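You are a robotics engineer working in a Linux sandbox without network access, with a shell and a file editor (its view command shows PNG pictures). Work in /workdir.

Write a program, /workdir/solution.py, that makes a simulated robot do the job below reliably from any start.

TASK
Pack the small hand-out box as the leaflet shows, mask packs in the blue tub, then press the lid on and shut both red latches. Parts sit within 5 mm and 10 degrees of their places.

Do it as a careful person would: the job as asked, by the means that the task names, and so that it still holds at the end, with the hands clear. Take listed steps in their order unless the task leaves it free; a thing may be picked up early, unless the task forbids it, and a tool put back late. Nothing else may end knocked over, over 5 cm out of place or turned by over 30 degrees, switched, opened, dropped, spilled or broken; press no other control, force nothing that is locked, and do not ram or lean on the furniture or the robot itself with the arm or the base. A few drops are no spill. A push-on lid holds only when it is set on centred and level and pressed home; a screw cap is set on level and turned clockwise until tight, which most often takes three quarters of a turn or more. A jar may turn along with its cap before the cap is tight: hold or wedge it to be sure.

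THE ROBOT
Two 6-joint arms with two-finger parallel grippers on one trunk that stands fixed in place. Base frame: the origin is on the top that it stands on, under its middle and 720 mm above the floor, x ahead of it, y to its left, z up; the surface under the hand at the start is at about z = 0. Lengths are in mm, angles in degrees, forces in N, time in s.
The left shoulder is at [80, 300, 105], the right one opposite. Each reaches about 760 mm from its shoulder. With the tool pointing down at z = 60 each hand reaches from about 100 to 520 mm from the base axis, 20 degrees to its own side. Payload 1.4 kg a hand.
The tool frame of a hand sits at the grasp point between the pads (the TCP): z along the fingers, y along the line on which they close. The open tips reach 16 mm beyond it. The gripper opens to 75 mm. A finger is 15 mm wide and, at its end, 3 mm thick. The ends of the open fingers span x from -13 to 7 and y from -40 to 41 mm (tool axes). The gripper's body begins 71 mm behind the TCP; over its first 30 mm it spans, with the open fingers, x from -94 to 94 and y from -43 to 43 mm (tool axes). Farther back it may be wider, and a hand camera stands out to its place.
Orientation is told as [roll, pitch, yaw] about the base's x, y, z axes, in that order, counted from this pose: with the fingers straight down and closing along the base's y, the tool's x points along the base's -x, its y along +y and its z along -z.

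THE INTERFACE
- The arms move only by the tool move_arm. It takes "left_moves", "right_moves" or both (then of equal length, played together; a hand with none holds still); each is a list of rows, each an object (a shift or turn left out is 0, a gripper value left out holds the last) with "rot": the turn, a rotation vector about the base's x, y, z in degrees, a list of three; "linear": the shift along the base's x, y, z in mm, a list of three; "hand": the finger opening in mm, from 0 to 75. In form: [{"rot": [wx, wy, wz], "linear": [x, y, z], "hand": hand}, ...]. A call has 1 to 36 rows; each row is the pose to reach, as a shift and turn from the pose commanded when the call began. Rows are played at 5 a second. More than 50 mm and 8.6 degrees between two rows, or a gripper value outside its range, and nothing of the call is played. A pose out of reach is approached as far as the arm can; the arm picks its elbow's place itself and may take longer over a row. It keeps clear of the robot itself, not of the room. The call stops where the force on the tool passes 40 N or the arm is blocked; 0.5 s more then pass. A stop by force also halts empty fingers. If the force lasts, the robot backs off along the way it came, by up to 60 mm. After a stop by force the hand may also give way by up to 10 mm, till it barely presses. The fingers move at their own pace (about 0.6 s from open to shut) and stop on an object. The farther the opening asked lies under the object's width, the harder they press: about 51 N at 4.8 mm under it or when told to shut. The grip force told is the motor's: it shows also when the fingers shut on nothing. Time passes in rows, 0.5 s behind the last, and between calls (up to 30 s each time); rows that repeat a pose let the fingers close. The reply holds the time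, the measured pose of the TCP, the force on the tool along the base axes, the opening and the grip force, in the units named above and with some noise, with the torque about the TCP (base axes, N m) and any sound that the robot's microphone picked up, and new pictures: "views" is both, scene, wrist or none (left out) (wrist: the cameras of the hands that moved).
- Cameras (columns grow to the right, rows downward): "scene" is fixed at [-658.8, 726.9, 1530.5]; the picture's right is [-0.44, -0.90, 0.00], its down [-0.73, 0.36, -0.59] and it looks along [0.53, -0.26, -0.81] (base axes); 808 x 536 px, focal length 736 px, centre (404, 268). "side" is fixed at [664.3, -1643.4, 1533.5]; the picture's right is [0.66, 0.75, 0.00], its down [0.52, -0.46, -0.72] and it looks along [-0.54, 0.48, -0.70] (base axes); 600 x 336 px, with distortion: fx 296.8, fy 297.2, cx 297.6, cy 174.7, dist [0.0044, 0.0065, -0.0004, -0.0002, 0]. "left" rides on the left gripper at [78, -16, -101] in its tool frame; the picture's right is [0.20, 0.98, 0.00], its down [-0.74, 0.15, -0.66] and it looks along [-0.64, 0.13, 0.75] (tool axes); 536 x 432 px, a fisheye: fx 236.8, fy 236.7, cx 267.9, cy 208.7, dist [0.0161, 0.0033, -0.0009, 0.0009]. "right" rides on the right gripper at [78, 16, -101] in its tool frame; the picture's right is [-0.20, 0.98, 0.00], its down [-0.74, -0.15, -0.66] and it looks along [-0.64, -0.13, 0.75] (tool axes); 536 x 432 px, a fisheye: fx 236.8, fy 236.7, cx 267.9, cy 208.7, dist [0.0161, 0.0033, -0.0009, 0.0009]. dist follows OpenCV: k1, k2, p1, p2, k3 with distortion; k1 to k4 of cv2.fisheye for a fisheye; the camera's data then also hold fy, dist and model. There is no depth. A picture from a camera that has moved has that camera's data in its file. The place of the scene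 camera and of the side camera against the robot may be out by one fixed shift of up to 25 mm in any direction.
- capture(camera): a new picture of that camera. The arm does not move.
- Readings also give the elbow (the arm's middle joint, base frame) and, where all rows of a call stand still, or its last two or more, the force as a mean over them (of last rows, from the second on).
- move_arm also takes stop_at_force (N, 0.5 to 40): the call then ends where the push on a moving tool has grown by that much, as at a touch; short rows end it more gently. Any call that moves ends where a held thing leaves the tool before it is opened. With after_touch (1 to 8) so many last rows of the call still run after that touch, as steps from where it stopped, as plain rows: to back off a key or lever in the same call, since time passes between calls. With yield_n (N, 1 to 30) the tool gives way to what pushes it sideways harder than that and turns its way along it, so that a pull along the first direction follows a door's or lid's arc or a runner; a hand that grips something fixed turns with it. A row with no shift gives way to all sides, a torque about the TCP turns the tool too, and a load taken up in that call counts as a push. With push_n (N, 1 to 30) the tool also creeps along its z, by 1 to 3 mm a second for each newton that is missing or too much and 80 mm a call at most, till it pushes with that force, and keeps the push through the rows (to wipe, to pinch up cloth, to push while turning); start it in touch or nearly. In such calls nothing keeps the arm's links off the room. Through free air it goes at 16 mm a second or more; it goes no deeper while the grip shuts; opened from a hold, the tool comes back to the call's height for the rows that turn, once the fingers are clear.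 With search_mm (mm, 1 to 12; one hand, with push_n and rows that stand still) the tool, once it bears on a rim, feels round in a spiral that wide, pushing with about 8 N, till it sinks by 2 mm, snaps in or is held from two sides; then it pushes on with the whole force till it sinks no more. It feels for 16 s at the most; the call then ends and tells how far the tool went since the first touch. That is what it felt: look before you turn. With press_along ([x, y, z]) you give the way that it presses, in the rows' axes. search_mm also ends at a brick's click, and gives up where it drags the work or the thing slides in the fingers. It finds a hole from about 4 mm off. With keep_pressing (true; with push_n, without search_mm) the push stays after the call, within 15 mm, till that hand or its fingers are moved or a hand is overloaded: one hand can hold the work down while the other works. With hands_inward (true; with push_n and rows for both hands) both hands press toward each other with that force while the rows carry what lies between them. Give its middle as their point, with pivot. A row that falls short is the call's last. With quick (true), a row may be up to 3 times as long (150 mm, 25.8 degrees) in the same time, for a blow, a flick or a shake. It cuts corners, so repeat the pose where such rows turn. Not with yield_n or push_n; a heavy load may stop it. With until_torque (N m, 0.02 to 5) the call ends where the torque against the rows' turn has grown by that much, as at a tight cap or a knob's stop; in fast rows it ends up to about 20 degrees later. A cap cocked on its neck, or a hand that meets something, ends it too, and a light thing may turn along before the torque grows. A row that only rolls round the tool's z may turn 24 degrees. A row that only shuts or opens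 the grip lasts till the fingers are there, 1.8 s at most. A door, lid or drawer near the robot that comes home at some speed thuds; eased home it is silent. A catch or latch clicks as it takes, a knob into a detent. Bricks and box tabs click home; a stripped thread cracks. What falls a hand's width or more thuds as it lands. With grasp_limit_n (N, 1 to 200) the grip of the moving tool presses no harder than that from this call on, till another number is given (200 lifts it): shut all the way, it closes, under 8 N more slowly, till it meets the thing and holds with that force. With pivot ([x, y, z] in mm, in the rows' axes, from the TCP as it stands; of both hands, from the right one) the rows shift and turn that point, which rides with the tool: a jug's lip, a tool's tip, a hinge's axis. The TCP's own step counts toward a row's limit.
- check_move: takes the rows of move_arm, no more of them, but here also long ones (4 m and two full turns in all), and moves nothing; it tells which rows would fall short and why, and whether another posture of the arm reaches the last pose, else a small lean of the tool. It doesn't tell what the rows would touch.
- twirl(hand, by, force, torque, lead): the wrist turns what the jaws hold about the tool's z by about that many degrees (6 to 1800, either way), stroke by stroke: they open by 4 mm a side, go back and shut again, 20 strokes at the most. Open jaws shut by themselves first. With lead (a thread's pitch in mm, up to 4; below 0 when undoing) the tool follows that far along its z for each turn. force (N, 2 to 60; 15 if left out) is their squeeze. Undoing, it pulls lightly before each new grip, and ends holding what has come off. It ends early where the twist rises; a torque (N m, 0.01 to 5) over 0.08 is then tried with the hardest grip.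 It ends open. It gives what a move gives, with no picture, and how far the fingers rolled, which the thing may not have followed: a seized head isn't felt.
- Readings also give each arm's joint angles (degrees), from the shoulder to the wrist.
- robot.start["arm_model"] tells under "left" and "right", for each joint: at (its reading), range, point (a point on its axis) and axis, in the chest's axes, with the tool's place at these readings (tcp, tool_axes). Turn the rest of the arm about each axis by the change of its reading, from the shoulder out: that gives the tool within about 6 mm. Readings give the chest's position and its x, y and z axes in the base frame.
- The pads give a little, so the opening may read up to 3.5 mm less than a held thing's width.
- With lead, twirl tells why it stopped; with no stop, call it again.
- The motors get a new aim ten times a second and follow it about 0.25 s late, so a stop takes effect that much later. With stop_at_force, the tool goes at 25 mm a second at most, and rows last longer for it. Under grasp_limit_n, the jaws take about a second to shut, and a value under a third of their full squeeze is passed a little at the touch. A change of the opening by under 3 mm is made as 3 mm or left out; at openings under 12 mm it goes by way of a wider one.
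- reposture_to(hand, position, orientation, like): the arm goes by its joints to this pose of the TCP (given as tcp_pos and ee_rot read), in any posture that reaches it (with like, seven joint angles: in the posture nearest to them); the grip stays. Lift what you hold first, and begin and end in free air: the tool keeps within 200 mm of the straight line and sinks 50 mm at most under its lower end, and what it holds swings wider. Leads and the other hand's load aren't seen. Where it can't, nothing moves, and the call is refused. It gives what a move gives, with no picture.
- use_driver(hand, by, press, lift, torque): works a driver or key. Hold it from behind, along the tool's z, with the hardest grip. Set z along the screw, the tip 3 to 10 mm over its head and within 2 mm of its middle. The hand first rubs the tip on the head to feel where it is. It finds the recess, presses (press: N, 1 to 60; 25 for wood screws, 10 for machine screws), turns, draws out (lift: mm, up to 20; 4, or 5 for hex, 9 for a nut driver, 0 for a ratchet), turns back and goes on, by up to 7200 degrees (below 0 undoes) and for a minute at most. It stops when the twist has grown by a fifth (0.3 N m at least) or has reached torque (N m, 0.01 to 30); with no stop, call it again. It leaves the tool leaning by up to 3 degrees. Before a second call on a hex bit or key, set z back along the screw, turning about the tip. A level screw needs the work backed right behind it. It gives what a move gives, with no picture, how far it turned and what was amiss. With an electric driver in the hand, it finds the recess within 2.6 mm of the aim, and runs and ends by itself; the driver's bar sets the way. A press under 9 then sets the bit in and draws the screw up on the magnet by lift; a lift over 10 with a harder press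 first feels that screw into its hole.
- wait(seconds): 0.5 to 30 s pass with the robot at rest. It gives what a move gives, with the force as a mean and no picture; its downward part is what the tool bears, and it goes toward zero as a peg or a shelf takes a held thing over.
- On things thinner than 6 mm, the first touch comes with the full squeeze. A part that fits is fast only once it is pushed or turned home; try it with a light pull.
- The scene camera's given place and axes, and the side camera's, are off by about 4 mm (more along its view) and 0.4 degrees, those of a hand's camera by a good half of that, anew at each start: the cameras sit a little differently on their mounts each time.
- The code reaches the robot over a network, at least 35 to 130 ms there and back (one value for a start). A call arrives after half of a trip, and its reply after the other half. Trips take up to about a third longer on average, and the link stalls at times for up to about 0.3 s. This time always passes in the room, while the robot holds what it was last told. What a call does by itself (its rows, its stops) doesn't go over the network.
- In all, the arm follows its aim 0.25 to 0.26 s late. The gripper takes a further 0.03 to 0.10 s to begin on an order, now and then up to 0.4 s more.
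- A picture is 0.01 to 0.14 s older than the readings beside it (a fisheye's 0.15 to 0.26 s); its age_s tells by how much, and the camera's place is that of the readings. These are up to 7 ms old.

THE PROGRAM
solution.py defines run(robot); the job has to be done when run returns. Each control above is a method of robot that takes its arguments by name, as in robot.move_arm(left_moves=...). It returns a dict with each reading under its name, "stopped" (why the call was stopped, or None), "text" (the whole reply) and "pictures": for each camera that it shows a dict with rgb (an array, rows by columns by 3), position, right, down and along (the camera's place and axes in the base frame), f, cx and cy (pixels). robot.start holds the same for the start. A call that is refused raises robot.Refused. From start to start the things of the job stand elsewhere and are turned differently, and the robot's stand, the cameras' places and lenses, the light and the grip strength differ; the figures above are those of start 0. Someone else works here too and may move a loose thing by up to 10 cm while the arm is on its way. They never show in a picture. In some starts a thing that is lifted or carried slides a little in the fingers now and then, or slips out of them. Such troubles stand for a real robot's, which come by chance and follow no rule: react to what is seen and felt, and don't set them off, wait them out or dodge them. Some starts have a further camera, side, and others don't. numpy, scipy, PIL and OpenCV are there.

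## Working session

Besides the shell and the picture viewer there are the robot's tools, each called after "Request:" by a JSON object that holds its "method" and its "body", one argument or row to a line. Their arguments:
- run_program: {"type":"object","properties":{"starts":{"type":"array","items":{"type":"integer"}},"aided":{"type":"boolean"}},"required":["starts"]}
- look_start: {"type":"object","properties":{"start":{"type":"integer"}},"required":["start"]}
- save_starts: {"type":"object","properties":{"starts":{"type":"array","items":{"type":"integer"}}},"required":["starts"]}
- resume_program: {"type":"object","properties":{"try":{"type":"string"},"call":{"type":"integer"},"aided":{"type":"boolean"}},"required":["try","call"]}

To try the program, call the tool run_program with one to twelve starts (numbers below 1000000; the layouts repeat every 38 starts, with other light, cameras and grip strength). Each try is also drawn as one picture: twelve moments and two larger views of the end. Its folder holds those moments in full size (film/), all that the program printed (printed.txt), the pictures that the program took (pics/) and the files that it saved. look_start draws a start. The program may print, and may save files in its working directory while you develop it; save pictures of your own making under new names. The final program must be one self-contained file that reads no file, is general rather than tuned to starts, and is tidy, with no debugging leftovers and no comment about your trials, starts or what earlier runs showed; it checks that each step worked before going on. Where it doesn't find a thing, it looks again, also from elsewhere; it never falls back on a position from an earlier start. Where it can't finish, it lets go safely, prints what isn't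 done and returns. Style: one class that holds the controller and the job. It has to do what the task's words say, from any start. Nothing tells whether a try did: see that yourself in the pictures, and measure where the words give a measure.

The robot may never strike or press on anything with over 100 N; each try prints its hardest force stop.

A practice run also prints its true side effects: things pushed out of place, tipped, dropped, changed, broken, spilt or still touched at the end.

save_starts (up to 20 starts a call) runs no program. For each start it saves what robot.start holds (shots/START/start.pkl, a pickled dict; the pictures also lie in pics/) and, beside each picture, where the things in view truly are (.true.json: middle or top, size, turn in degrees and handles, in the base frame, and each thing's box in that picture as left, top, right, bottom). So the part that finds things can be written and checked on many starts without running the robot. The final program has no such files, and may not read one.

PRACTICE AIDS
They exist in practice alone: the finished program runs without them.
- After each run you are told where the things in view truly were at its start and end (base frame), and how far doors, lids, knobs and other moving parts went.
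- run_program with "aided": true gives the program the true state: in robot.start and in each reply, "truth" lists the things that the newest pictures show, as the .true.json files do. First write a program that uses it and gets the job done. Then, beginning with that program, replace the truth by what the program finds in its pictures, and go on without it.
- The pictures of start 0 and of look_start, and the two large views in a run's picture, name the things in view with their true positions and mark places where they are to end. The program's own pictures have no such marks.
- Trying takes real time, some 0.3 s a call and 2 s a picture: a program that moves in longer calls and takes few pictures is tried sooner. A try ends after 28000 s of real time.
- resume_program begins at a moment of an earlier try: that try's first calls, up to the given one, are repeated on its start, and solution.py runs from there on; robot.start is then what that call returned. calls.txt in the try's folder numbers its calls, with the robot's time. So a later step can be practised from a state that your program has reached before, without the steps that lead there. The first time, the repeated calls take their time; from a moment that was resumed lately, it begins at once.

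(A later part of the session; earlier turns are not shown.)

View /workdir/v/sc0.png

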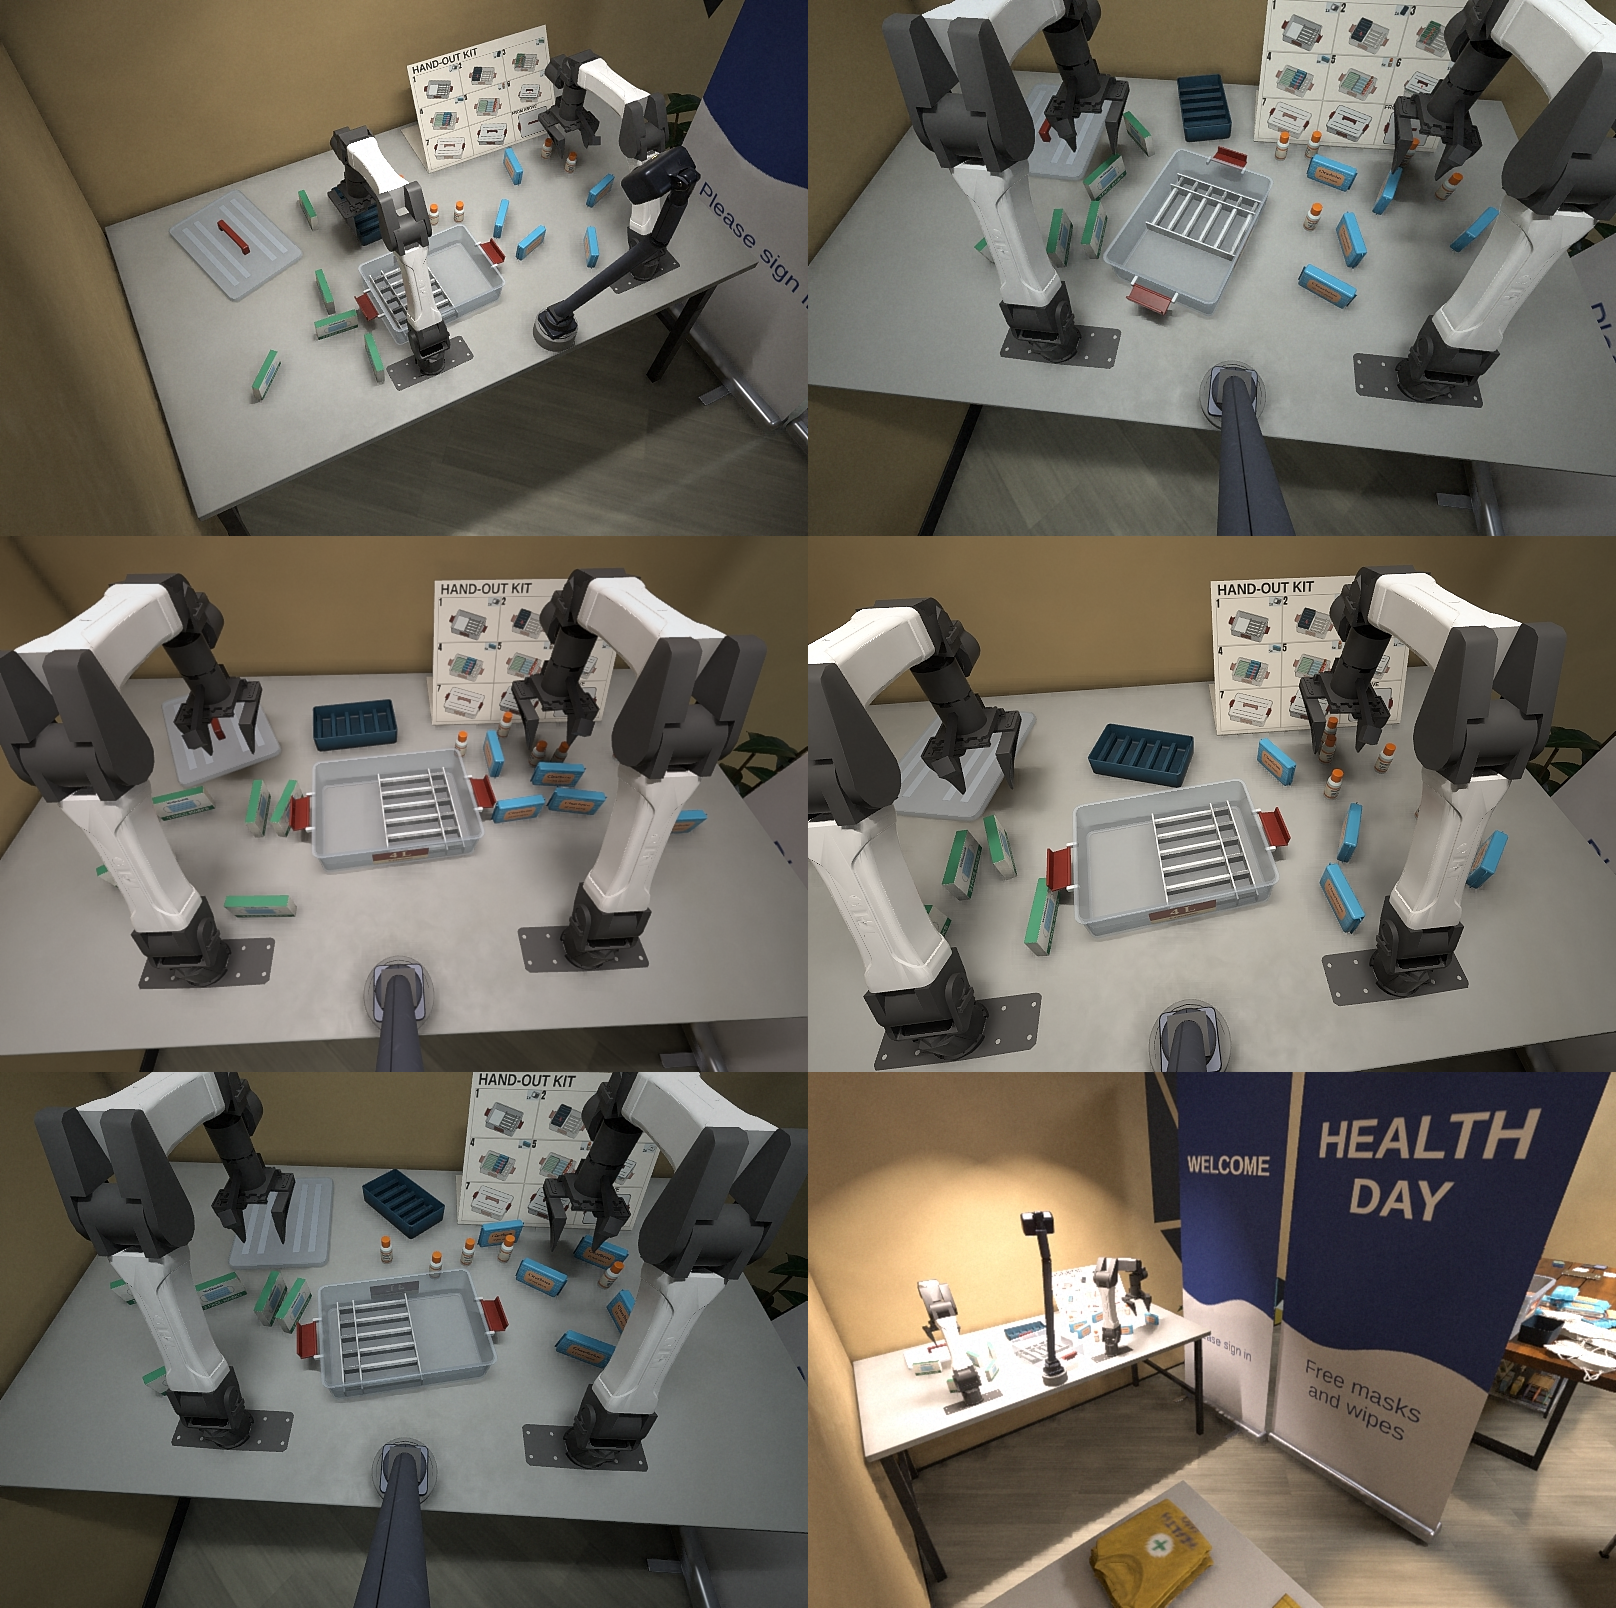

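View /workdir/v/sc6.png

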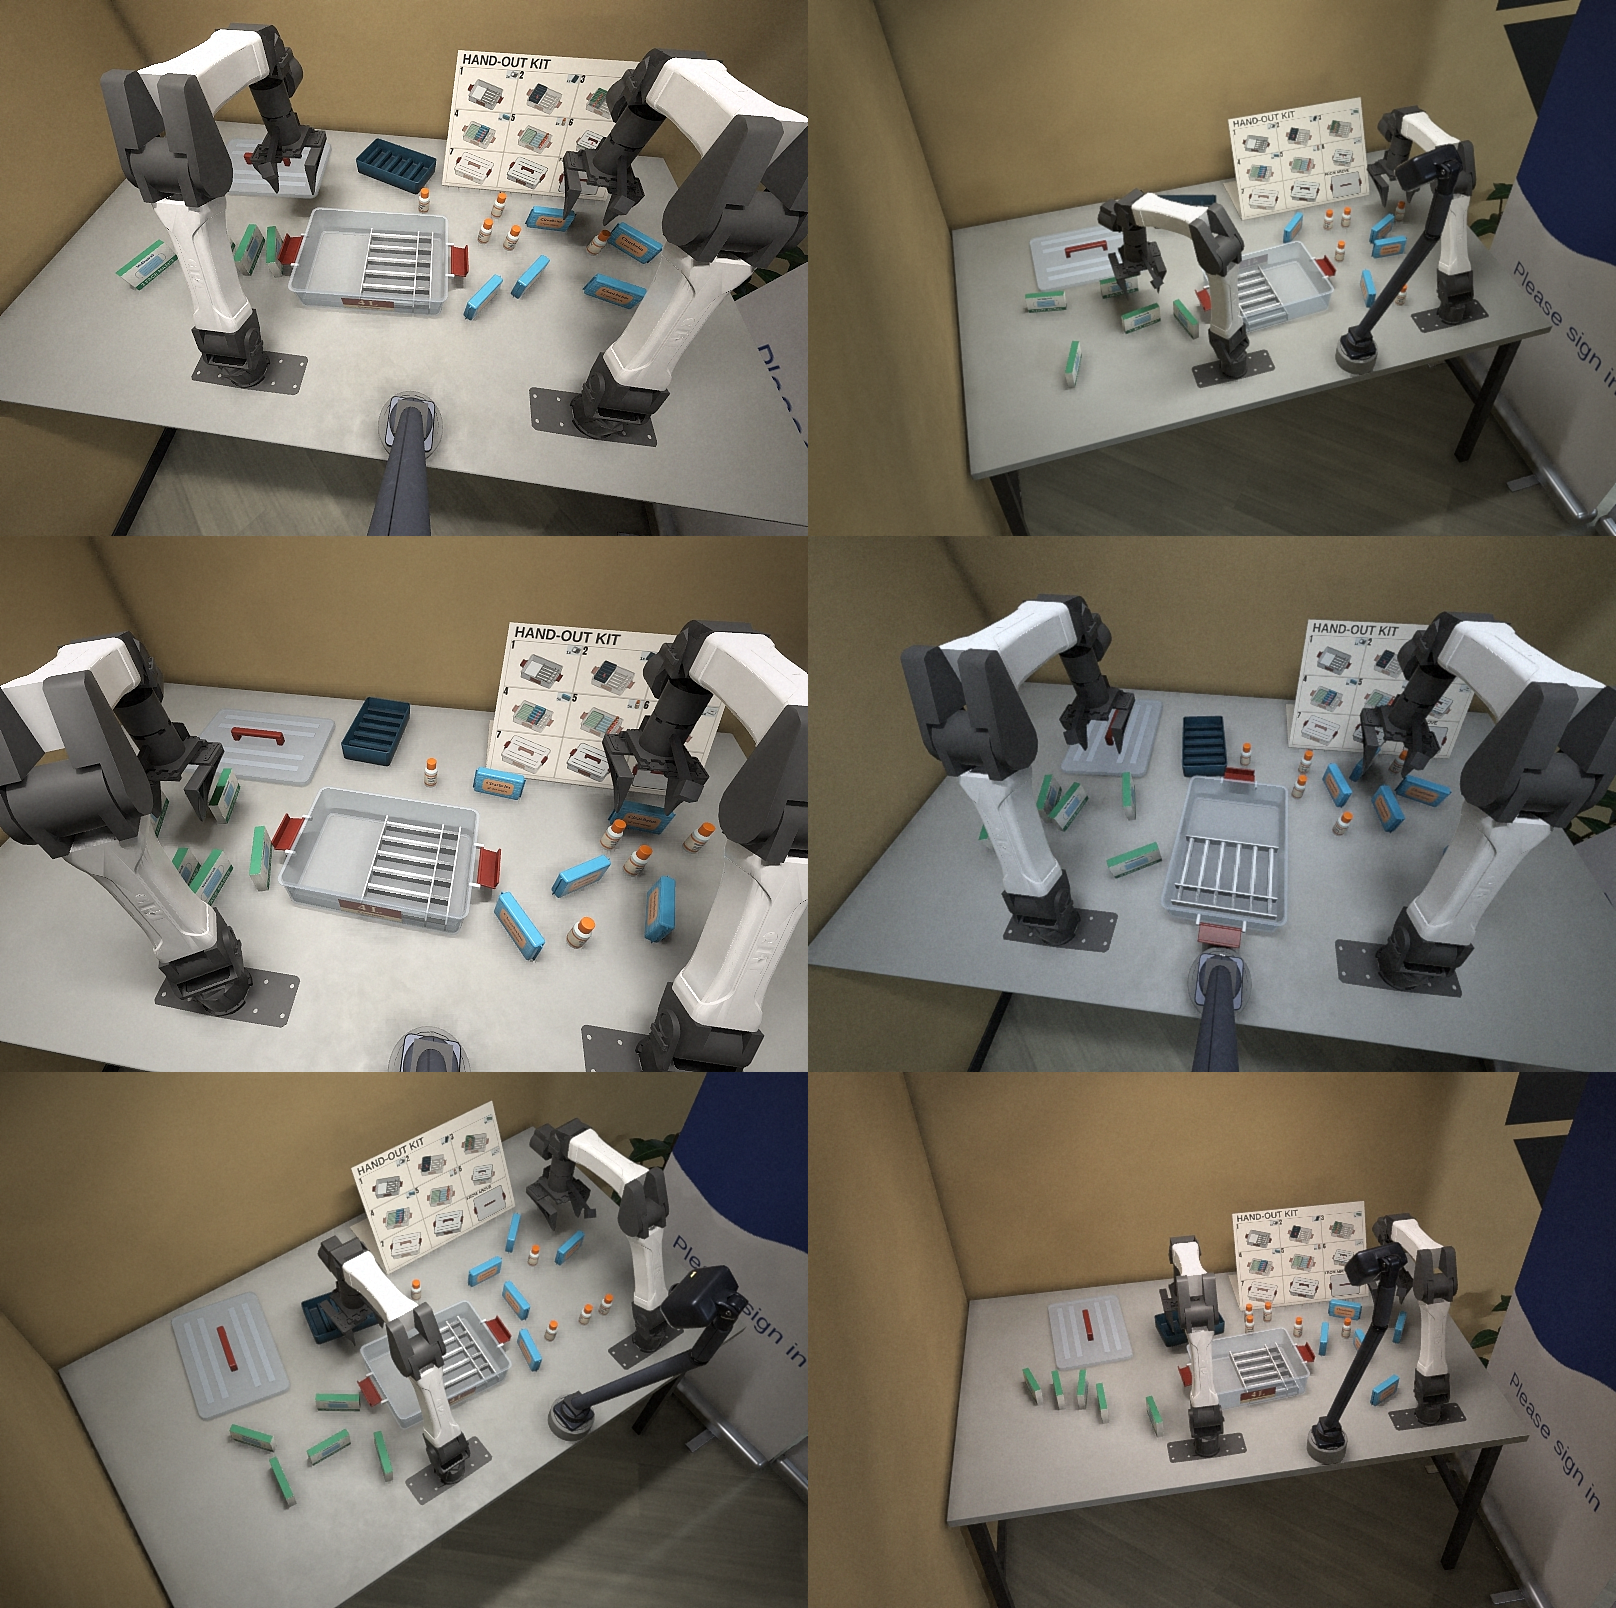

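```bash
cd /workdir; python3 -c "
import json,glob
for s in range(38):
    seen={}
    for f in glob.glob(f'shots/{s}/pics/*.true.json'):
        for t in json.load(open(f))['things']:
            seen[(t['name'],tuple(t['centre']))]=t
    by={}
    for (n,c),t in seen.items(): by.setdefault(n,[]).append((int(c[0]),int(c[1]),int(t['yaw'])))
    print(s)
    for n in sorted(by): print('   ',n,by[n])
print({(t['name'],tuple(t['size'])) for t in seen.values()})
" > v/layouts.txt; head -60 v/layouts.txt; tail -1 v/layouts.txt;  grep -h "hand-out\|tub\|lid" v/layouts.txt | sort
```

```text
0
    face mask pack [(592, 389, -2), (332, 448, -6), (181, 653, -45), (114, 417, -8), (234, 460, 85)]
    hand-out box [(235, 209, 91)]
    mask tub [(532, 252, 92)]
    pocket gel bottle [(430, -328, 161), (430, 100, 90), (409, 36, -73), (561, 135, -133)]
    pocket wipes pack [(162, -212, -28), (241, -81, -72), (491, -178, 170), (344, -54, 138), (311, -344, -70)]
1
    face mask pack [(280, 291, 4), (552, 259, -138), (244, 458, -25), (415, 303, 152), (254, 353, 9)]
    hand-out box [(298, 96, -18)]
    mask tub [(667, 122, -76)]
    pocket gel bottle [(540, -72, 86), (550, -141, -71), (456, -416, 26), (351, -134, 2)]
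    pocket wipes pack [(475, -177, -112), (202, -153, -118), (307, -205, 11), (439, -291, 158), (355, -446, 137)]
2
    face mask pack [(334, 208, 167), (336, 265, 2), (224, 455, -57), (138, 222, -92), (353, 417, -74)]
    hand-out box [(320, 0, -84)]
    mask tub [(571, 86, -173)]
    pocket gel bottle [(488, -154, 127), (454, -319, 87), (450, -367, 56), (466, -517, 86)]
    pocket wipes pack [(463, -222, 1), (315, -244, -83), (329, -364, 80), (398, -347, -96), (273, -537, 91)]
3
    face mask pack [(195, 203, 176), (330, 292, 21), (302, 345, 2), (351, 546, -92), (171, 371, -9)]
    hand-out box [(275, 5, -84)]
    mask tub [(528, 49, 160)]
    pocket gel bottle [(487, -327, 21), (449, -434, -21), (540, -348, -177), (321, -464, -95)]
    pocket wipes pack [(471, -215, -152), (170, -250, -172), (206, -513, -45), (287, -305, 154), (406, -567, -27)]
4
    face mask pack [(305, 237, -14), (319, 288, -6), (331, 404, -60), (338, 558, 119), (149, 410, 128)]
    hand-out box [(248, 17, 102)]
    mask tub [(631, 37, 133)]
    pocket gel bottle [(461, 64, -175), (414, -415, 14), (422, -45, -113), (478, -202, -110)]
    pocket wipes pack [(404, -267, 59), (234, -328, 68), (480, -409, 61), (531, -193, -77), (313, -425, -169)]
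5
    face mask pack [(425, 134, -5), (384, 217, 15), (219, 186, 147), (432, 391, 64), (175, 309, 64)]
    hand-out box [(243, -66, 11)]
    mask tub [(556, -68, 177)]
    pocket gel bottle [(234, -310, 47), (457, -621, 73), (512, -299, 127), (424, -510, 7)]
    pocket wipes pack [(483, -449, -74), (430, -301, 89), (343, -294, -63), (221, -457, -118), (250, -653, -165)]
6
    face mask pack [(303, 334, 20), (300, 390, 3), (277, 452, 4), (329, 522, 0), (234, 585, -23)]
    hand-out box [(302, 112, -87)]
    mask tub [(630, 115, 159)]
    pocket gel bottle [(420, -368, 66), (419, -121, 120), (505, -153, 66), (408, -180, 7)]
    pocket wipes pack [(249, -115, 143), (482, -272, -92), (311, -212, 143), (433, -447, -130), (298, -377, -107)]
7
    face mask pack [(397, 514, -89), (227, 374, 16), (264, 484, 101), (166, 675, -19), (394, 710, 80)]
    hand-out box [(264, 143, 94)]
    mask tub [(653, 259, 163)]
    pocket gel bottle [(474, -187, -97), (344, -109, 71), (141, -194, -28), (480, -132, 136)]
    pocket wipes pack [(464, 185, 8), (480, -20, 133), (324, -251, 87), (401, -267, -61), (191, -122, -14)]
8
    face mask pack [(269, 326, 18), (208, 395, 176), (203, 447, 6), (399, 455, -170), (338, 577, -163)]
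    hand-out box [(301, 111, -93)]
    mask tub [(655, 198, 84)]
    pocket gel bottle [(413, -286, -153), (521, 57, 19), (429, -437, 7), (362, -318, 28)]
    pocket wipes pack [(213, -113, 35), (317, -219, 122), (516, -82, -98), (276, -336, -15), (467, -347, -98)]
9
    face mask pack [(239, 509, -164), (193, 188, -60), (350, 245, -163), (305, 371, -12), (322, 426, 12)]
    hand-out box [(238, 1, 178)]
    mask tub [(541, 95, -81)]
    pocket gel bottle [(417, -148, -113), (508, -17, 87), (525, -400, 156), (498, -168, -3)]
    pocket wipes pack [(436, -236, -163), (262, -447, -24), (440, -433, 70), (380, -341, -170), (515, -315, -37)]
{('hand-out box', (326.0, 215.0, 75.0)), ('pocket gel bottle', (26.0, 26.0, 66.0)), ('face mask pack', (100.0, 18.0, 56.0)), ('mask tub', (112.0, 190.0, 44.0)), ('pocket wipes pack', (100.0, 21.0, 56.0))}
    hand-out box [(224, 83, 87)]
    hand-out box [(233, 59, 85)]
    hand-out box [(235, 209, 91)]
    hand-out box [(238, 1, 178)]
    hand-out box [(243, -66, 11)]
    hand-out box [(247, -26, 4)]
    hand-out box [(248, 17, 102)]
    hand-out box [(255, -111, 177)]
    hand-out box [(255, 134, 87)]
    hand-out box [(259, -59, -176)]
    hand-out box [(260, 90, 92)]
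    hand-out box [(264, 137, -95)]
    hand-out box [(264, 143, 94)]
    hand-out box [(271, 20, 81)]
    hand-out box [(275, 5, -84)]
    hand-out box [(277, 54, -9)]
    hand-out box [(280, -106, 178)]
    hand-out box [(282, 183, -96)]
    hand-out box [(286, 101, -89)]
    hand-out box [(288, 146, -85)]
    hand-out box [(290, 155, 179)]
    hand-out box [(295, 112, -80)]
    hand-out box [(296, 217, -90)]
    hand-out box [(297, 171, -94)]
    hand-out box [(298, 96, -18)]
    hand-out box [(301, 111, -93)]
    hand-out box [(302, 112, -87)]
    hand-out box [(308, 212, -87)]
    hand-out box [(310, 71, -103)]
    hand-out box [(316, 125, -104)]
    hand-out box [(316, 189, -98)]
    hand-out box [(318, 226, -89)]
    hand-out box [(320, 0, -84)]
    hand-out box [(332, 191, -92)]
    hand-out box [(333, -1, -87)]
    hand-out box [(334, -9, -99)]
    hand-out box [(340, 200, -90)]
    hand-out box [(352, 302, -90)]
    mask tub [(497, 31, -1)]
    mask tub [(512, 179, 14)]
    mask tub [(522, 267, -5)]
    mask tub [(527, 132, 28)]
    mask tub [(528, 49, 160)]
    mask tub [(529, 270, 11)]
    mask tub [(532, 252, 92)]
    mask tub [(537, 124, 41)]
    mask tub [(539, 280, -12)]
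    mask tub [(541, 95, -81)]
    mask tub [(544, -31, 175)]
    mask tub [(549, 328, 21)]
    mask tub [(556, -68, 177)]
    mask tub [(565, 207, 86)]
    mask tub [(566, 160, 32)]
    mask tub [(569, 137, 178)]
    mask tub [(571, 86, -173)]
    mask tub [(575, 204, -64)]
    mask tub [(581, 392, -84)]
    mask tub [(583, 213, 10)]
    mask tub [(585, 365, 94)]
    mask tub [(586, 233, 53)]
    mask tub [(587, 245, 155)]
    mask tub [(587, 96, -97)]
    mask tub [(602, 156, -168)]
    mask tub [(602, 55, -121)]
    mask tub [(605, 182, 128)]
    mask tub [(607, 243, -148)]
    mask tub [(617, 83, 91)]
    mask tub [(618, 46, -68)]
    mask tub [(623, 301, -87)]
    mask tub [(628, 137, 126)]
    mask tub [(630, 115, 159)]
    mask tub [(631, 37, 133)]
    mask tub [(642, -19, 173)]
    mask tub [(653, 259, 163)]
    mask tub [(655, 198, 84)]
    mask tub [(667, 122, -76)]
{('hand-out box', (326.0, 215.0, 75.0)), ('pocket gel bottle', (26.0, 26.0, 66.0)), ('face mask pack', (100.0, 18.0, 56.0)), ('mask tub', (112.0, 190.0, 44.0)), ('pocket wipes pack', (100.0, 21.0, 56.0))}
```

Request:
{"method": "look_start", "body": {
  "start": 3
}}

```text
t: 0.0
left_tcp_pos: [399.2, 296.5, 112.5]
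left_ee_rot: [-0.4, -0.5, 0.4]
left_ft_force: [-1.4, -0.2, -0.1]
left_torque: [-0.03, 0.01, -0.02]
left_width: 74.9
left_gripper_force: 0.0
left_joint angles: [0.3, 24.5, 0.0, 77.5, 77.6, 89.6, 0.7]
left_elbow: [189.0, 299.1, 345.2]
right_tcp_pos: [399.8, -297.4, 130.3]
right_ee_rot: [0.3, -0.4, -0.4]
right_ft_force: [-0.5, 0.6, -0.3]
right_torque: [0.02, -0.02, -0.01]
right_width: 74.9
right_gripper_force: 0.1
right_joint angles: [0.2, 24.9, 0.0, 72.9, 81.9, 89.7, 0.6]
right_elbow: [191.1, -298.9, 345.0]
chest position: [0.1, -0.2, 105.0]
chest axes: [[1.0, 0.0, 0.0], [0.0, 1.0, 0.0], [0.0, 0.0, 1.0]]
head pan, tilt: [-7.3, 51.4]
pictures: runs/003_start3/pics/000_scene.png, runs/003_start3/pics/000_right.png, runs/003_start3/pics/000_left.png, runs/003_start3/pics/000_side.png
```

```bash
cd /workdir; python3 -c "
import pickle, numpy as np, cv2
d=pickle.load(open('shots/8/start.pkl','rb'))
im=d['pictures']['scene']['rgb']
a=cv2.resize(im[80:260,480:740],None,fx=4,fy=4,interpolation=cv2.INTER_CUBIC)
d=pickle.load(open('shots/3/start.pkl','rb'))
im=d['pictures']['scene']['rgb']
b=cv2.resize(im[230:410,230:490],None,fx=4,fy=4,interpolation=cv2.INTER_CUBIC)
cv2.imwrite('v/a.png',np.vstack([a,b])[:,:,::-1])
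"; cat shots/3/pics/000_left.true.json | head -c 1500
```

```text
{"time_s": 0.0, "things": [{"name": "hand-out box", "centre": [275.0, 5.0, 38.0], "size": [326.0, 215.0, 75.0], "yaw": -84.0, "tilt": 0, "foot_top_z": [0.0, 75.0], "box": [0, -56, 171, 126]}, {"name": "mask tub", "centre": [528.0, 49.0, 22.0], "size": [112.0, 190.0, 44.0], "yaw": 160.0, "tilt": 0, "foot_top_z": [0.0, 44.0], "box": [2, 119, 138, 267]}, {"name": "face mask pack", "centre": [195.0, 203.0, 28.0], "size": [100.0, 18.0, 56.0], "yaw": 176.0, "tilt": 0, "foot_top_z": [0.0, 56.0], "box": [170, -62, 205, -45]}, {"name": "pocket wipes pack", "centre": [471.0, -215.0, 28.0], "size": [100.0, 21.0, 56.0], "yaw": -152.0, "tilt": 0, "foot_top_z": [0.0, 56.0]}, {"name": "pocket gel bottle", "centre": [487.0, -327.0, 33.0], "size": [26.0, 26.0, 66.0], "yaw": 21.0, "tilt": 0, "foot_top_z": [0.0, 66.0]}, {"name": "face mask pack", "centre": [330.0, 292.0, 28.0], "size": [100.0, 18.0, 56.0], "yaw": 21.0, "tilt": 0, "foot_top_z": [0.0, 56.0], "box": [253, -21, 304, 131]}, {"name": "pocket wipes pack", "centre": [170.0, -250.0, 28.0], "size": [100.0, 21.0, 56.0], "yaw": -172.0, "tilt": 0, "foot_top_z": [0.0, 56.0]}, {"name": "pocket gel bottle", "centre": [449.0, -434.0, 33.0], "size": [26.0, 26.0, 66.0], "yaw": -21.0, "tilt": 0, "foot_top_z": [0.0, 66.0]}, {"name": "face mask pack", "centre": [302.0, 345.0, 28.0], "size": [100.0, 18.0, 56.0], "yaw": 2.0, "tilt": 0, "foot_top_z": [0.0, 56.0], "box": [306, -42, 446, 126]}, {"name": "pocket wipes pack", "centre": [206.0, -513.0, 28.0
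```

View /workdir/v/a.png

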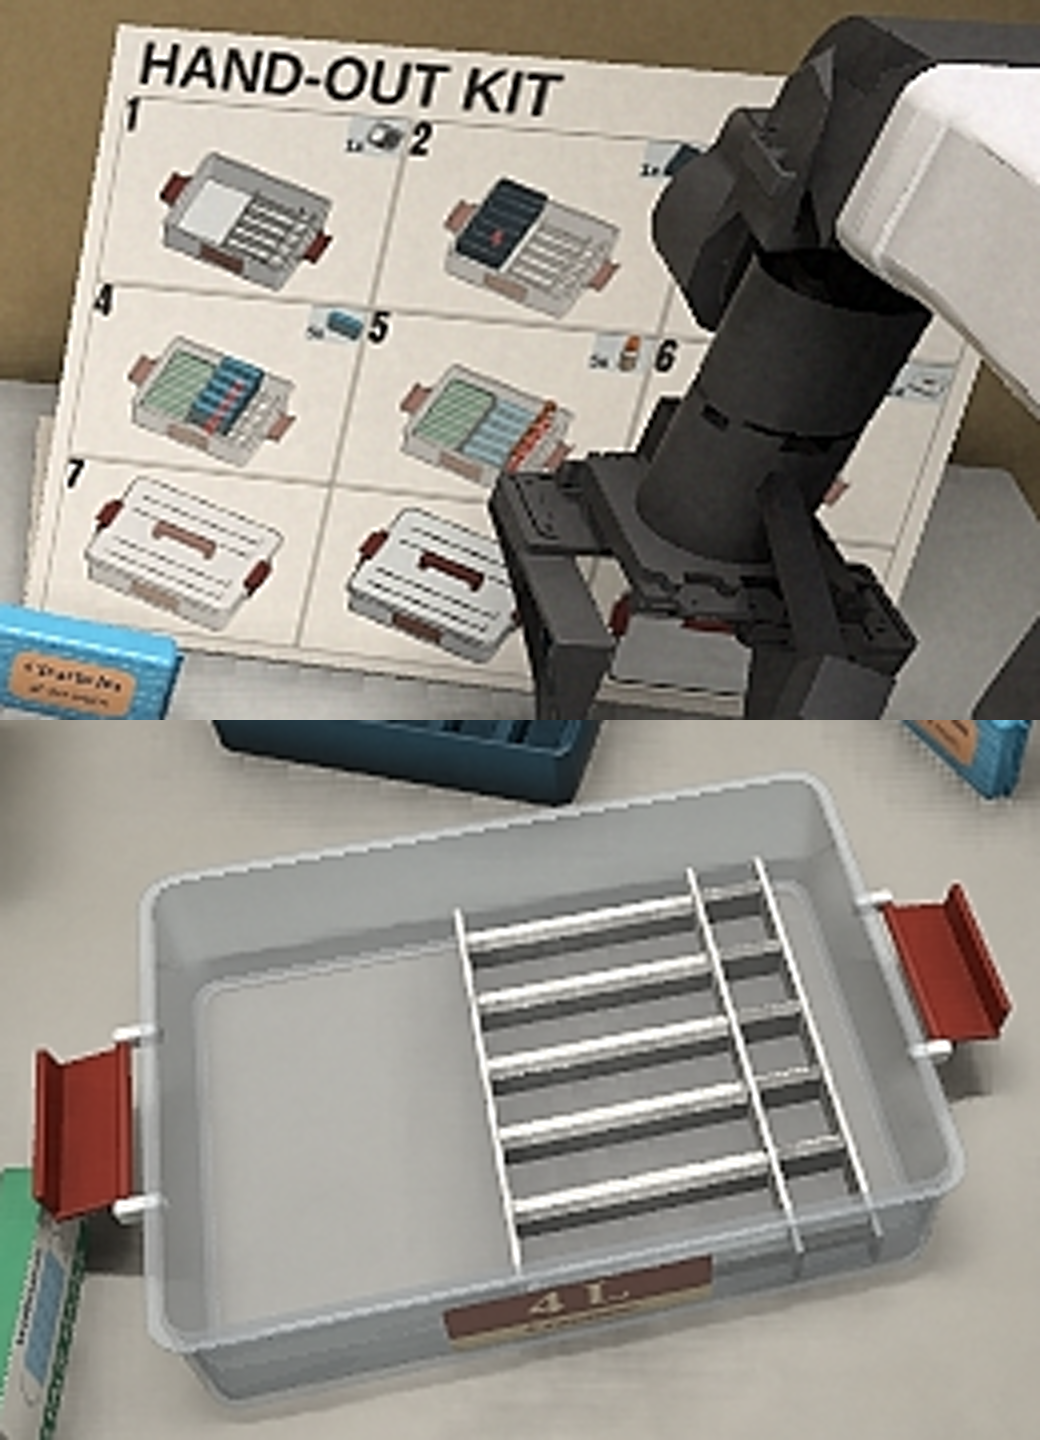

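View /workdir/runs/003_start3/pics/000_scene.png

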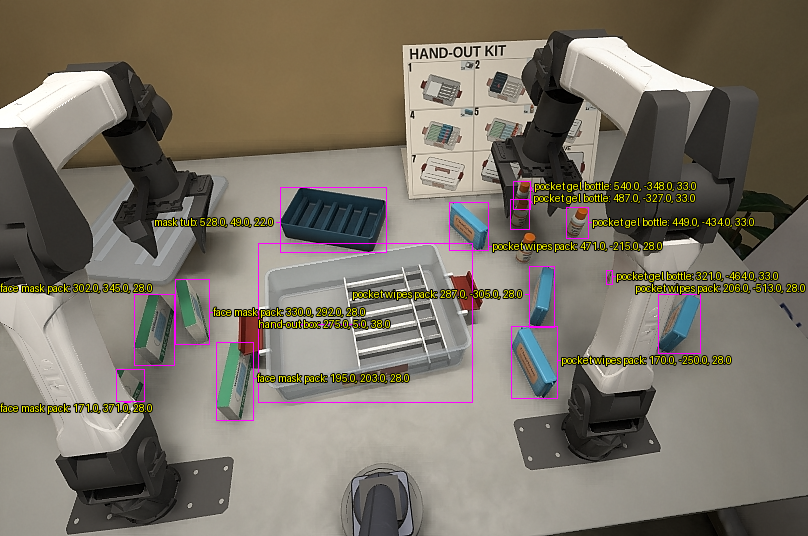

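```bash
cd /workdir; ls -R runs | head -30; cat > solution.py <<'EOF'
import numpy as np, pickle
from scipy.spatial.transform import Rotation as Rot

def run(robot):
    s = robot.start
    print([k for k in s])
    print(s['truth'])
    print([m for m in dir(robot) if not m.startswith('_')])
    # right hand: up and look at the leaflet
    rows=[{"linear":[-40*k/4*1.0,80*k/4,120*k/4]} for k in range(1,5)]
    r=robot.move_arm(right_moves=rows+[rows[-1]]*3, left_moves=[{"linear":[0,0,120*k/4]} for k in (1,2,3,4,4,4,4)], views='both')
    print(r['text'])
    print([k for k in r])
    print(r.get('truth'))
    r=robot.check_move(right_moves=[{"linear":[500,0,0]}])
    print(r)
    r=robot.capture(camera='right')
    print({k:v for k,v in r.items() if k not in('pictures','truth')})
    r=robot.wait(seconds=0.5)
    print(r['text'])
EOF
```

```text
runs:
003_start3

runs/003_start3:
pics

runs/003_start3/pics:
000_left.json
000_left.png
000_right.json
000_right.png
000_scene.json
000_scene.png
000_side.json
000_side.png
```

Request:
{"method": "run_program", "body": {
  "starts": [3],
  "aided": true
}}

```text
start 3: the program ran to its end; ended at 2 s after 4 calls; force stops 0; side effects: none; picture: runs/004_start3/film.png
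truly, at the start (base frame, mm): hand-out box middle [275.0, 5.0, 38.0], turned -84.0 degrees; mask tub middle [528.0, 49.0, 22.0], turned 160.0 degrees; face mask pack middle [195.0, 203.0, 28.0], turned 176.0 degrees; pocket wipes pack middle [471.0, -215.0, 28.0], turned -152.0 degrees; pocket gel bottle middle [487.0, -327.0, 33.0], turned 21.0 degrees; face mask pack middle [330.0, 292.0, 28.0], turned 21.0 degrees; pocket wipes pack middle [170.0, -250.0, 28.0], turned -172.0 degrees; pocket gel bottle middle [449.0, -434.0, 33.0], turned -21.0 degrees; face mask pack middle [302.0, 345.0, 28.0], turned 2.0 degrees; pocket wipes pack middle [206.0, -513.0, 28.0], turned -45.0 degrees; pocket gel bottle middle [540.0, -348.0, 33.0], turned -177.0 degrees; face mask pack middle [351.0, 546.0, 28.0], turned -92.0 degrees; pocket wipes pack middle [287.0, -305.0, 28.0], turned 154.0 degrees; pocket gel bottle middle [321.0, -464.0, 33.0], turned -95.0 degrees; face mask pack middle [171.0, 371.0, 28.0], turned -9.0 degrees; pocket wipes pack middle [406.0, -567.0, 28.0], turned -27.0 degrees
truly, at the end (base frame, mm): hand-out box middle [275.0, 5.0, 38.0], turned -84.0 degrees; mask tub middle [528.0, 49.0, 22.0], turned 160.0 degrees; face mask pack middle [195.0, 203.0, 28.0], turned 176.0 degrees; pocket wipes pack middle [471.0, -215.0, 28.0], turned -152.0 degrees; pocket gel bottle middle [487.0, -327.0, 33.0], turned 21.0 degrees; face mask pack middle [330.0, 292.0, 28.0], turned 21.0 degrees; pocket wipes pack middle [170.0, -250.0, 28.0], turned -172.0 degrees; pocket gel bottle middle [449.0, -434.0, 33.0], turned -21.0 degrees; face mask pack middle [302.0, 345.0, 28.0], turned 2.0 degrees; pocket wipes pack middle [206.0, -513.0, 28.0], turned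 -45.0 degrees; pocket gel bottle middle [540.0, -348.0, 33.0], turned -177.0 degrees; face mask pack middle [351.0, 546.0, 28.0], turned -92.0 degrees; pocket wipes pack middle [287.0, -305.0, 28.0], turned 154.0 degrees; pocket gel bottle middle [321.0, -464.0, 33.0], turned -95.0 degrees; face mask pack middle [171.0, 371.0, 28.0], turned -9.0 degrees; pocket wipes pack middle [406.0, -567.0, 28.0], turned -27.0 degrees
': [487.0, -327.0, 33.0], 'size': [26.0, 26.0, 66.0], 'yaw': 21.0, 'tilt': 0, 'foot_top_z': [0.0, 66.0]}, {'name': 'face mask pack', 'centre': [330.0, 292.0, 28.0], 'size': [100.0, 18.0, 56.0], 'yaw': 21.0, 'tilt': 0, 'foot_top_z': [0.0, 56.0]}, {'name': 'pocket wipes pack', 'centre': [170.0, -250.0, 28.0], 'size': [100.0, 21.0, 56.0], 'yaw': -172.0, 'tilt': 0, 'foot_top_z': [0.0, 56.0]}, {'name': 'pocket gel bottle', 'centre': [449.0, -434.0, 33.0], 'size': [26.0, 26.0, 66.0], 'yaw': -21.0, 'tilt': 0, 'foot_top_z': [0.0, 66.0]}, {'name': 'face mask pack', 'centre': [302.0, 345.0, 28.0], 'size': [100.0, 18.0, 56.0], 'yaw': 2.0, 'tilt': 0, 'foot_top_z': [0.0, 56.0]}, {'name': 'pocket wipes pack', 'centre': [206.0, -513.0, 28.0], 'size': [100.0, 21.0, 56.0], 'yaw': -45.0, 'tilt': 0, 'foot_top_z': [0.0, 56.0]}, {'name': 'pocket gel bottle', 'centre': [540.0, -348.0, 33.0], 'size': [26.0, 26.0, 66.0], 'yaw': -177.0, 'tilt': 0, 'foot_top_z': [0.0, 66.0]}, {'name': 'face mask pack', 'centre': [351.0, 546.0, 28.0], 'size': [100.0, 18.0, 56.0], 'yaw': -92.0, 'tilt': 0, 'foot_top_z': [0.0, 56.0]}, {'name': 'pocket wipes pack', 'centre': [287.0, -305.0, 28.0], 'size': [100.0, 21.0, 56.0], 'yaw': 154.0, 'tilt': 0, 'foot_top_z': [0.0, 56.0]}, {'name': 'pocket gel bottle', 'centre': [321.0, -464.0, 33.0], 'size': [26.0, 26.0, 66.0], 'yaw': -95.0, 'tilt': 0, 'foot_top_z':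 [0.0, 66.0]}, {'name': 'face mask pack', 'centre': [171.0, 371.0, 28.0], 'size': [100.0, 18.0, 56.0], 'yaw': -9.0, 'tilt': 0, 'foot_top_z': [0.0, 56.0]}, {'name': 'pocket wipes pack', 'centre': [406.0, -567.0, 28.0], 'size': [100.0, 21.0, 56.0], 'yaw': -27.0, 'tilt': 0, 'foot_top_z': [0.0, 56.0]}], 'pictures': {}}
{'stopped': None, 'text': 'taken', 'taken': ''}
t: 2.4
left_tcp_pos: [412.0, 297.0, 154.2]
left_ee_rot: [-0.5, -3.5, 0.5]
left_ft_force: [-5.7, 0.2, -3.5]
left_mean force: [-6.07, -0.46, -3.75]
left_torque: [-0.02, -0.3, 0.03]
left_width: 74.9
left_gripper_force: 0.1
left_joint angles: [0.2, 25.8, 0.0, 65.7, 85.1, 89.6, 0.7]
left_elbow: [195.2, 299.1, 342.9]
right_tcp_pos: [389.9, -277.3, 157.6]
right_ee_rot: [0.4, -0.3, 0.0]
right_ft_force: [0.0, -0.4, -2.5]
right_mean force: [-0.2, -0.2, -2.06]
right_torque: [0.03, -0.01, 0.03]
right_width: 74.9
right_gripper_force: 0.0
right_joint angles: [3.3, 23.7, 0.0, 68.3, 87.6, 89.6, 3.3]
right_elbow: [186.0, -293.1, 346.9]
chest position: [0.1, -0.2, 105.0]
chest axes: [[1.0, 0.0, 0.0], [0.0, 1.0, 0.0], [0.0, 0.0, 1.0]]
head pan, tilt: [-7.3, 51.4]
```

```bash
cd /workdir; ls -R runs/004_start3 | head -50; cat runs/004_start3/calls.txt; cut -c1-900 runs/004_start3/printed.txt
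```

```text
runs/004_start3:
calls.txt
film
film.png
pics
printed.txt
solution.py

runs/004_start3/film:
00_0s.png
01_0s.png
02_0s.png
03_1s.png
04_1s.png
05_1s.png
06_1s.png
07_1s.png
08_1s.png
09_2s.png
10_2s.png
11_2s.png

runs/004_start3/pics:
000_left.json
000_left.png
000_right.json
000_right.png
000_scene.json
000_scene.png
000_side.json
000_side.png
001_left.json
001_left.png
001_right.json
001_right.png
001_scene.json
001_scene.png
003_right.json
003_right.png
1 1.0 s move_arm
2 1.2 s check_move
3 1.3 s capture
4 2.4 s wait
['stopped', 'text', 't', 'left_tcp_pos', 'left_ee_rot', 'left_ft_force', 'left_torque', 'left_width', 'left_gripper_force', 'left_joint angles', 'left_elbow', 'right_tcp_pos', 'right_ee_rot', 'right_ft_force', 'right_torque', 'right_width', 'right_gripper_force', 'right_joint angles', 'right_elbow', 'chest position', 'chest axes', 'head pan, tilt', 'truth', 'pictures', 'arm_model']
[{'name': 'hand-out box', 'centre': [275.0, 5.0, 38.0], 'size': [326.0, 215.0, 75.0], 'yaw': -84.0, 'tilt': 0, 'foot_top_z': [0.0, 75.0]}, {'name': 'mask tub', 'centre': [528.0, 49.0, 22.0], 'size': [112.0, 190.0, 44.0], 'yaw': 160.0, 'tilt': 0, 'foot_top_z': [0.0, 44.0]}, {'name': 'face mask pack', 'centre': [195.0, 203.0, 28.0], 'size': [100.0, 18.0, 56.0], 'yaw': 176.0, 'tilt': 0, 'foot_top_z': [0.0, 56.0]}, {'name': 'pocket wipes pack', 'centre': [471.0, -215.0, 28.0], 'size': [100.0, 21.0, 56.0], 'yaw': -152.0, 'tilt': 0, 'foot_top_z': [0.0, 56.0]}, {'name': 'pocket gel bottle', 'centre': [487.0, -327.0, 33.0], 'size': [26.0, 26.0, 66.0], 'yaw': 21.0, 'tilt': 0, 'foot_top_z': [0.0, 66.0]}, {'name': 'face mask pack', 'centre': [330.0, 292.0, 28.0], 'size': [100.0, 18.0, 56.0], 'yaw': 21.0, 'tilt': 0, 'foot_top_z': [0.0, 56.0]}, {'name': 'pocket wipes pack', 'centre':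 [170.0, -250.0, 
['Refused', 'start']
t: 1.0
left_tcp_pos: [411.8, 297.0, 154.2]
left_ee_rot: [-0.5, -3.5, 0.5]
left_ft_force: [-5.5, -1.2, -3.2]
left_torque: [-0.01, -0.29, 0.01]
left_width: 74.9
left_gripper_force: 0.0
left_joint angles: [0.2, 25.7, 0.0, 65.7, 85.1, 89.6, 0.7]
left_elbow: [195.2, 299.1, 342.9]
left hand out of reach, approached as far as the arm can: row 2 (row 2: joint 4 at its end (1 is at the shoulder); short by 17.0 mm and 0.0 degrees)
right_tcp_pos: [390.7, -277.1, 156.9]
right_ee_rot: [0.4, -0.5, 0.1]
right_ft_force: [0.1, -0.2, -2.8]
right_torque: [-0.01, 0.01, 0.02]
right_width: 74.9
right_gripper_force: 0.0
right_joint angles: [3.3, 23.7, 0.0, 68.5, 87.3, 89.6, 3.2]
right_elbow: [186.0, -293.1, 346.9]
right hand out of reach, approached as far as the arm can: row 2 (row 2: joint 4 at its end (1 is at the shoulder); short by 37.0 mm and 0.0 degrees)
left joints allow a turn about the tool's z of: [120.0, -120.0]
right joints allow a turn about the tool's z of: [120.0, -120.0]
chest position: [0.1, -0.2, 105.0]
chest axes: [[1.0, 0.0, 0.0], [0.0, 1.0, 0.0], [0.0, 0.0, 1.0]]
head pan, tilt: [-7.3, 51.4]
['stopped', 'text', 't', 'left_tcp_pos', 'left_ee_rot', 'left_ft_force', 'left_torque', 'left_width', 'left_gripper_force', 'left_joint angles', 'left_elbow', 'left hand out of reach, approached as far as the arm can', 'right_tcp_pos', 'right_ee_rot', 'right_ft_force', 'right_torque', 'right_width', 'right_gripper_force', 'right_joint angles', 'right_elbow', 'right hand out of reach, approached as far as the arm can', "left joints allow a turn about the tool's z of", "right joints allow a turn about the tool's z of", 'chest position', 'chest axes', 'head pan, tilt', 'truth', 'pictures']
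[{'name': 'hand-out box', 'centre': [275.0, 5.0, 38.0], 'size': [326.0, 215.0, 75.0], 'yaw': -84.0, 'tilt': 0, 'foot_top_z': [0.0, 75.0]}, {'name': 'mask tub', 'centre': [528.0, 49.0, 22.0], 'size': [112.0, 190.0, 44.0], 'yaw': 160.0, 'tilt': 0, 'foot_top_z': [0.0, 44.0]}, {'name': 'face mask pack', 'centre': [195.0, 203.0, 28.0], 'size': [100.0, 18.0, 56.0], 'yaw': 176.0, 'tilt': 0, 'foot_top_z': [0.0, 56.0]}, {'name': 'pocket wipes pack', 'centre': [471.0, -215.0, 28.0], 'size': [100.0, 21.0, 56.0], 'yaw': -152.0, 'tilt': 0, 'foot_top_z': [0.0, 56.0]}, {'name': 'pocket gel bottle', 'centre': [487.0, -327.0, 33.0], 'size': [26.0, 26.0, 66.0], 'yaw': 21.0, 'tilt': 0, 'foot_top_z': [0.0, 66.0]}, {'name': 'face mask pack', 'centre': [330.0, 292.0, 28.0], 'size': [100.0, 18.0, 56.0], 'yaw': 21.0, 'tilt': 0, 'foot_top_z': [0.0, 56.0]}, {'name': 'pocket wipes pack', 'centre': [170.0, -250.0, 
{'stopped': None, 'text': 'right hand would fall short: row 1 (row 1: joint 4 at its end (1 is at the shoulder); short by 494.0 mm and 0.0 degrees; no clear posture reaches the last pose from here)', 'right hand would fall short': 'row 1 (row 1: joint 4 at its end (1 is at the shoulder); short by 494.0 mm and 0.0 degrees; no clear posture reaches the last pose from here)', 'truth': [{'name': 'hand-out box', 'centre': [275.0, 5.0, 38.0], 'size': [326.0, 215.0, 75.0], 'yaw': -84.0, 'tilt': 0, 'foot_top_z': [0.0, 75.0]}, {'name': 'mask tub', 'centre': [528.0, 49.0, 22.0], 'size': [112.0, 190.0, 44.0], 'yaw': 160.0, 'tilt': 0, 'foot_top_z': [0.0, 44.0]}, {'name': 'face mask pack', 'centre': [195.0, 203.0, 28.0], 'size': [100.0, 18.0, 56.0], 'yaw': 176.0, 'tilt': 0, 'foot_top_z': [0.0, 56.0]}, {'name': 'pocket wipes pack', 'centre': [471.0, -215.0, 28.0], 'size': [100.0, 21.0, 56.0], 'yaw': -
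{'stopped': None, 'text': 'taken', 'taken': ''}
t: 2.4
left_tcp_pos: [412.0, 297.0, 154.2]
left_ee_rot: [-0.5, -3.5, 0.5]
left_ft_force: [-5.7, 0.2, -3.5]
left_mean force: [-6.07, -0.46, -3.75]
left_torque: [-0.02, -0.3, 0.03]
left_width: 74.9
left_gripper_force: 0.1
left_joint angles: [0.2, 25.8, 0.0, 65.7, 85.1, 89.6, 0.7]
left_elbow: [195.2, 299.1, 342.9]
right_tcp_pos: [389.9, -277.3, 157.6]
right_ee_rot: [0.4, -0.3, 0.0]
right_ft_force: [0.0, -0.4, -2.5]
right_mean force: [-0.2, -0.2, -2.06]
right_torque: [0.03, -0.01, 0.03]
right_width: 74.9
right_gripper_force: 0.0
right_joint angles: [3.3, 23.7, 0.0, 68.3, 87.6, 89.6, 3.3]
right_elbow: [186.0, -293.1, 346.9]
chest position: [0.1, -0.2, 105.0]
chest axes: [[1.0, 0.0, 0.0], [0.0, 1.0, 0.0], [0.0, 0.0, 1.0]]
head pan, tilt: [-7.3, 51.4]
```

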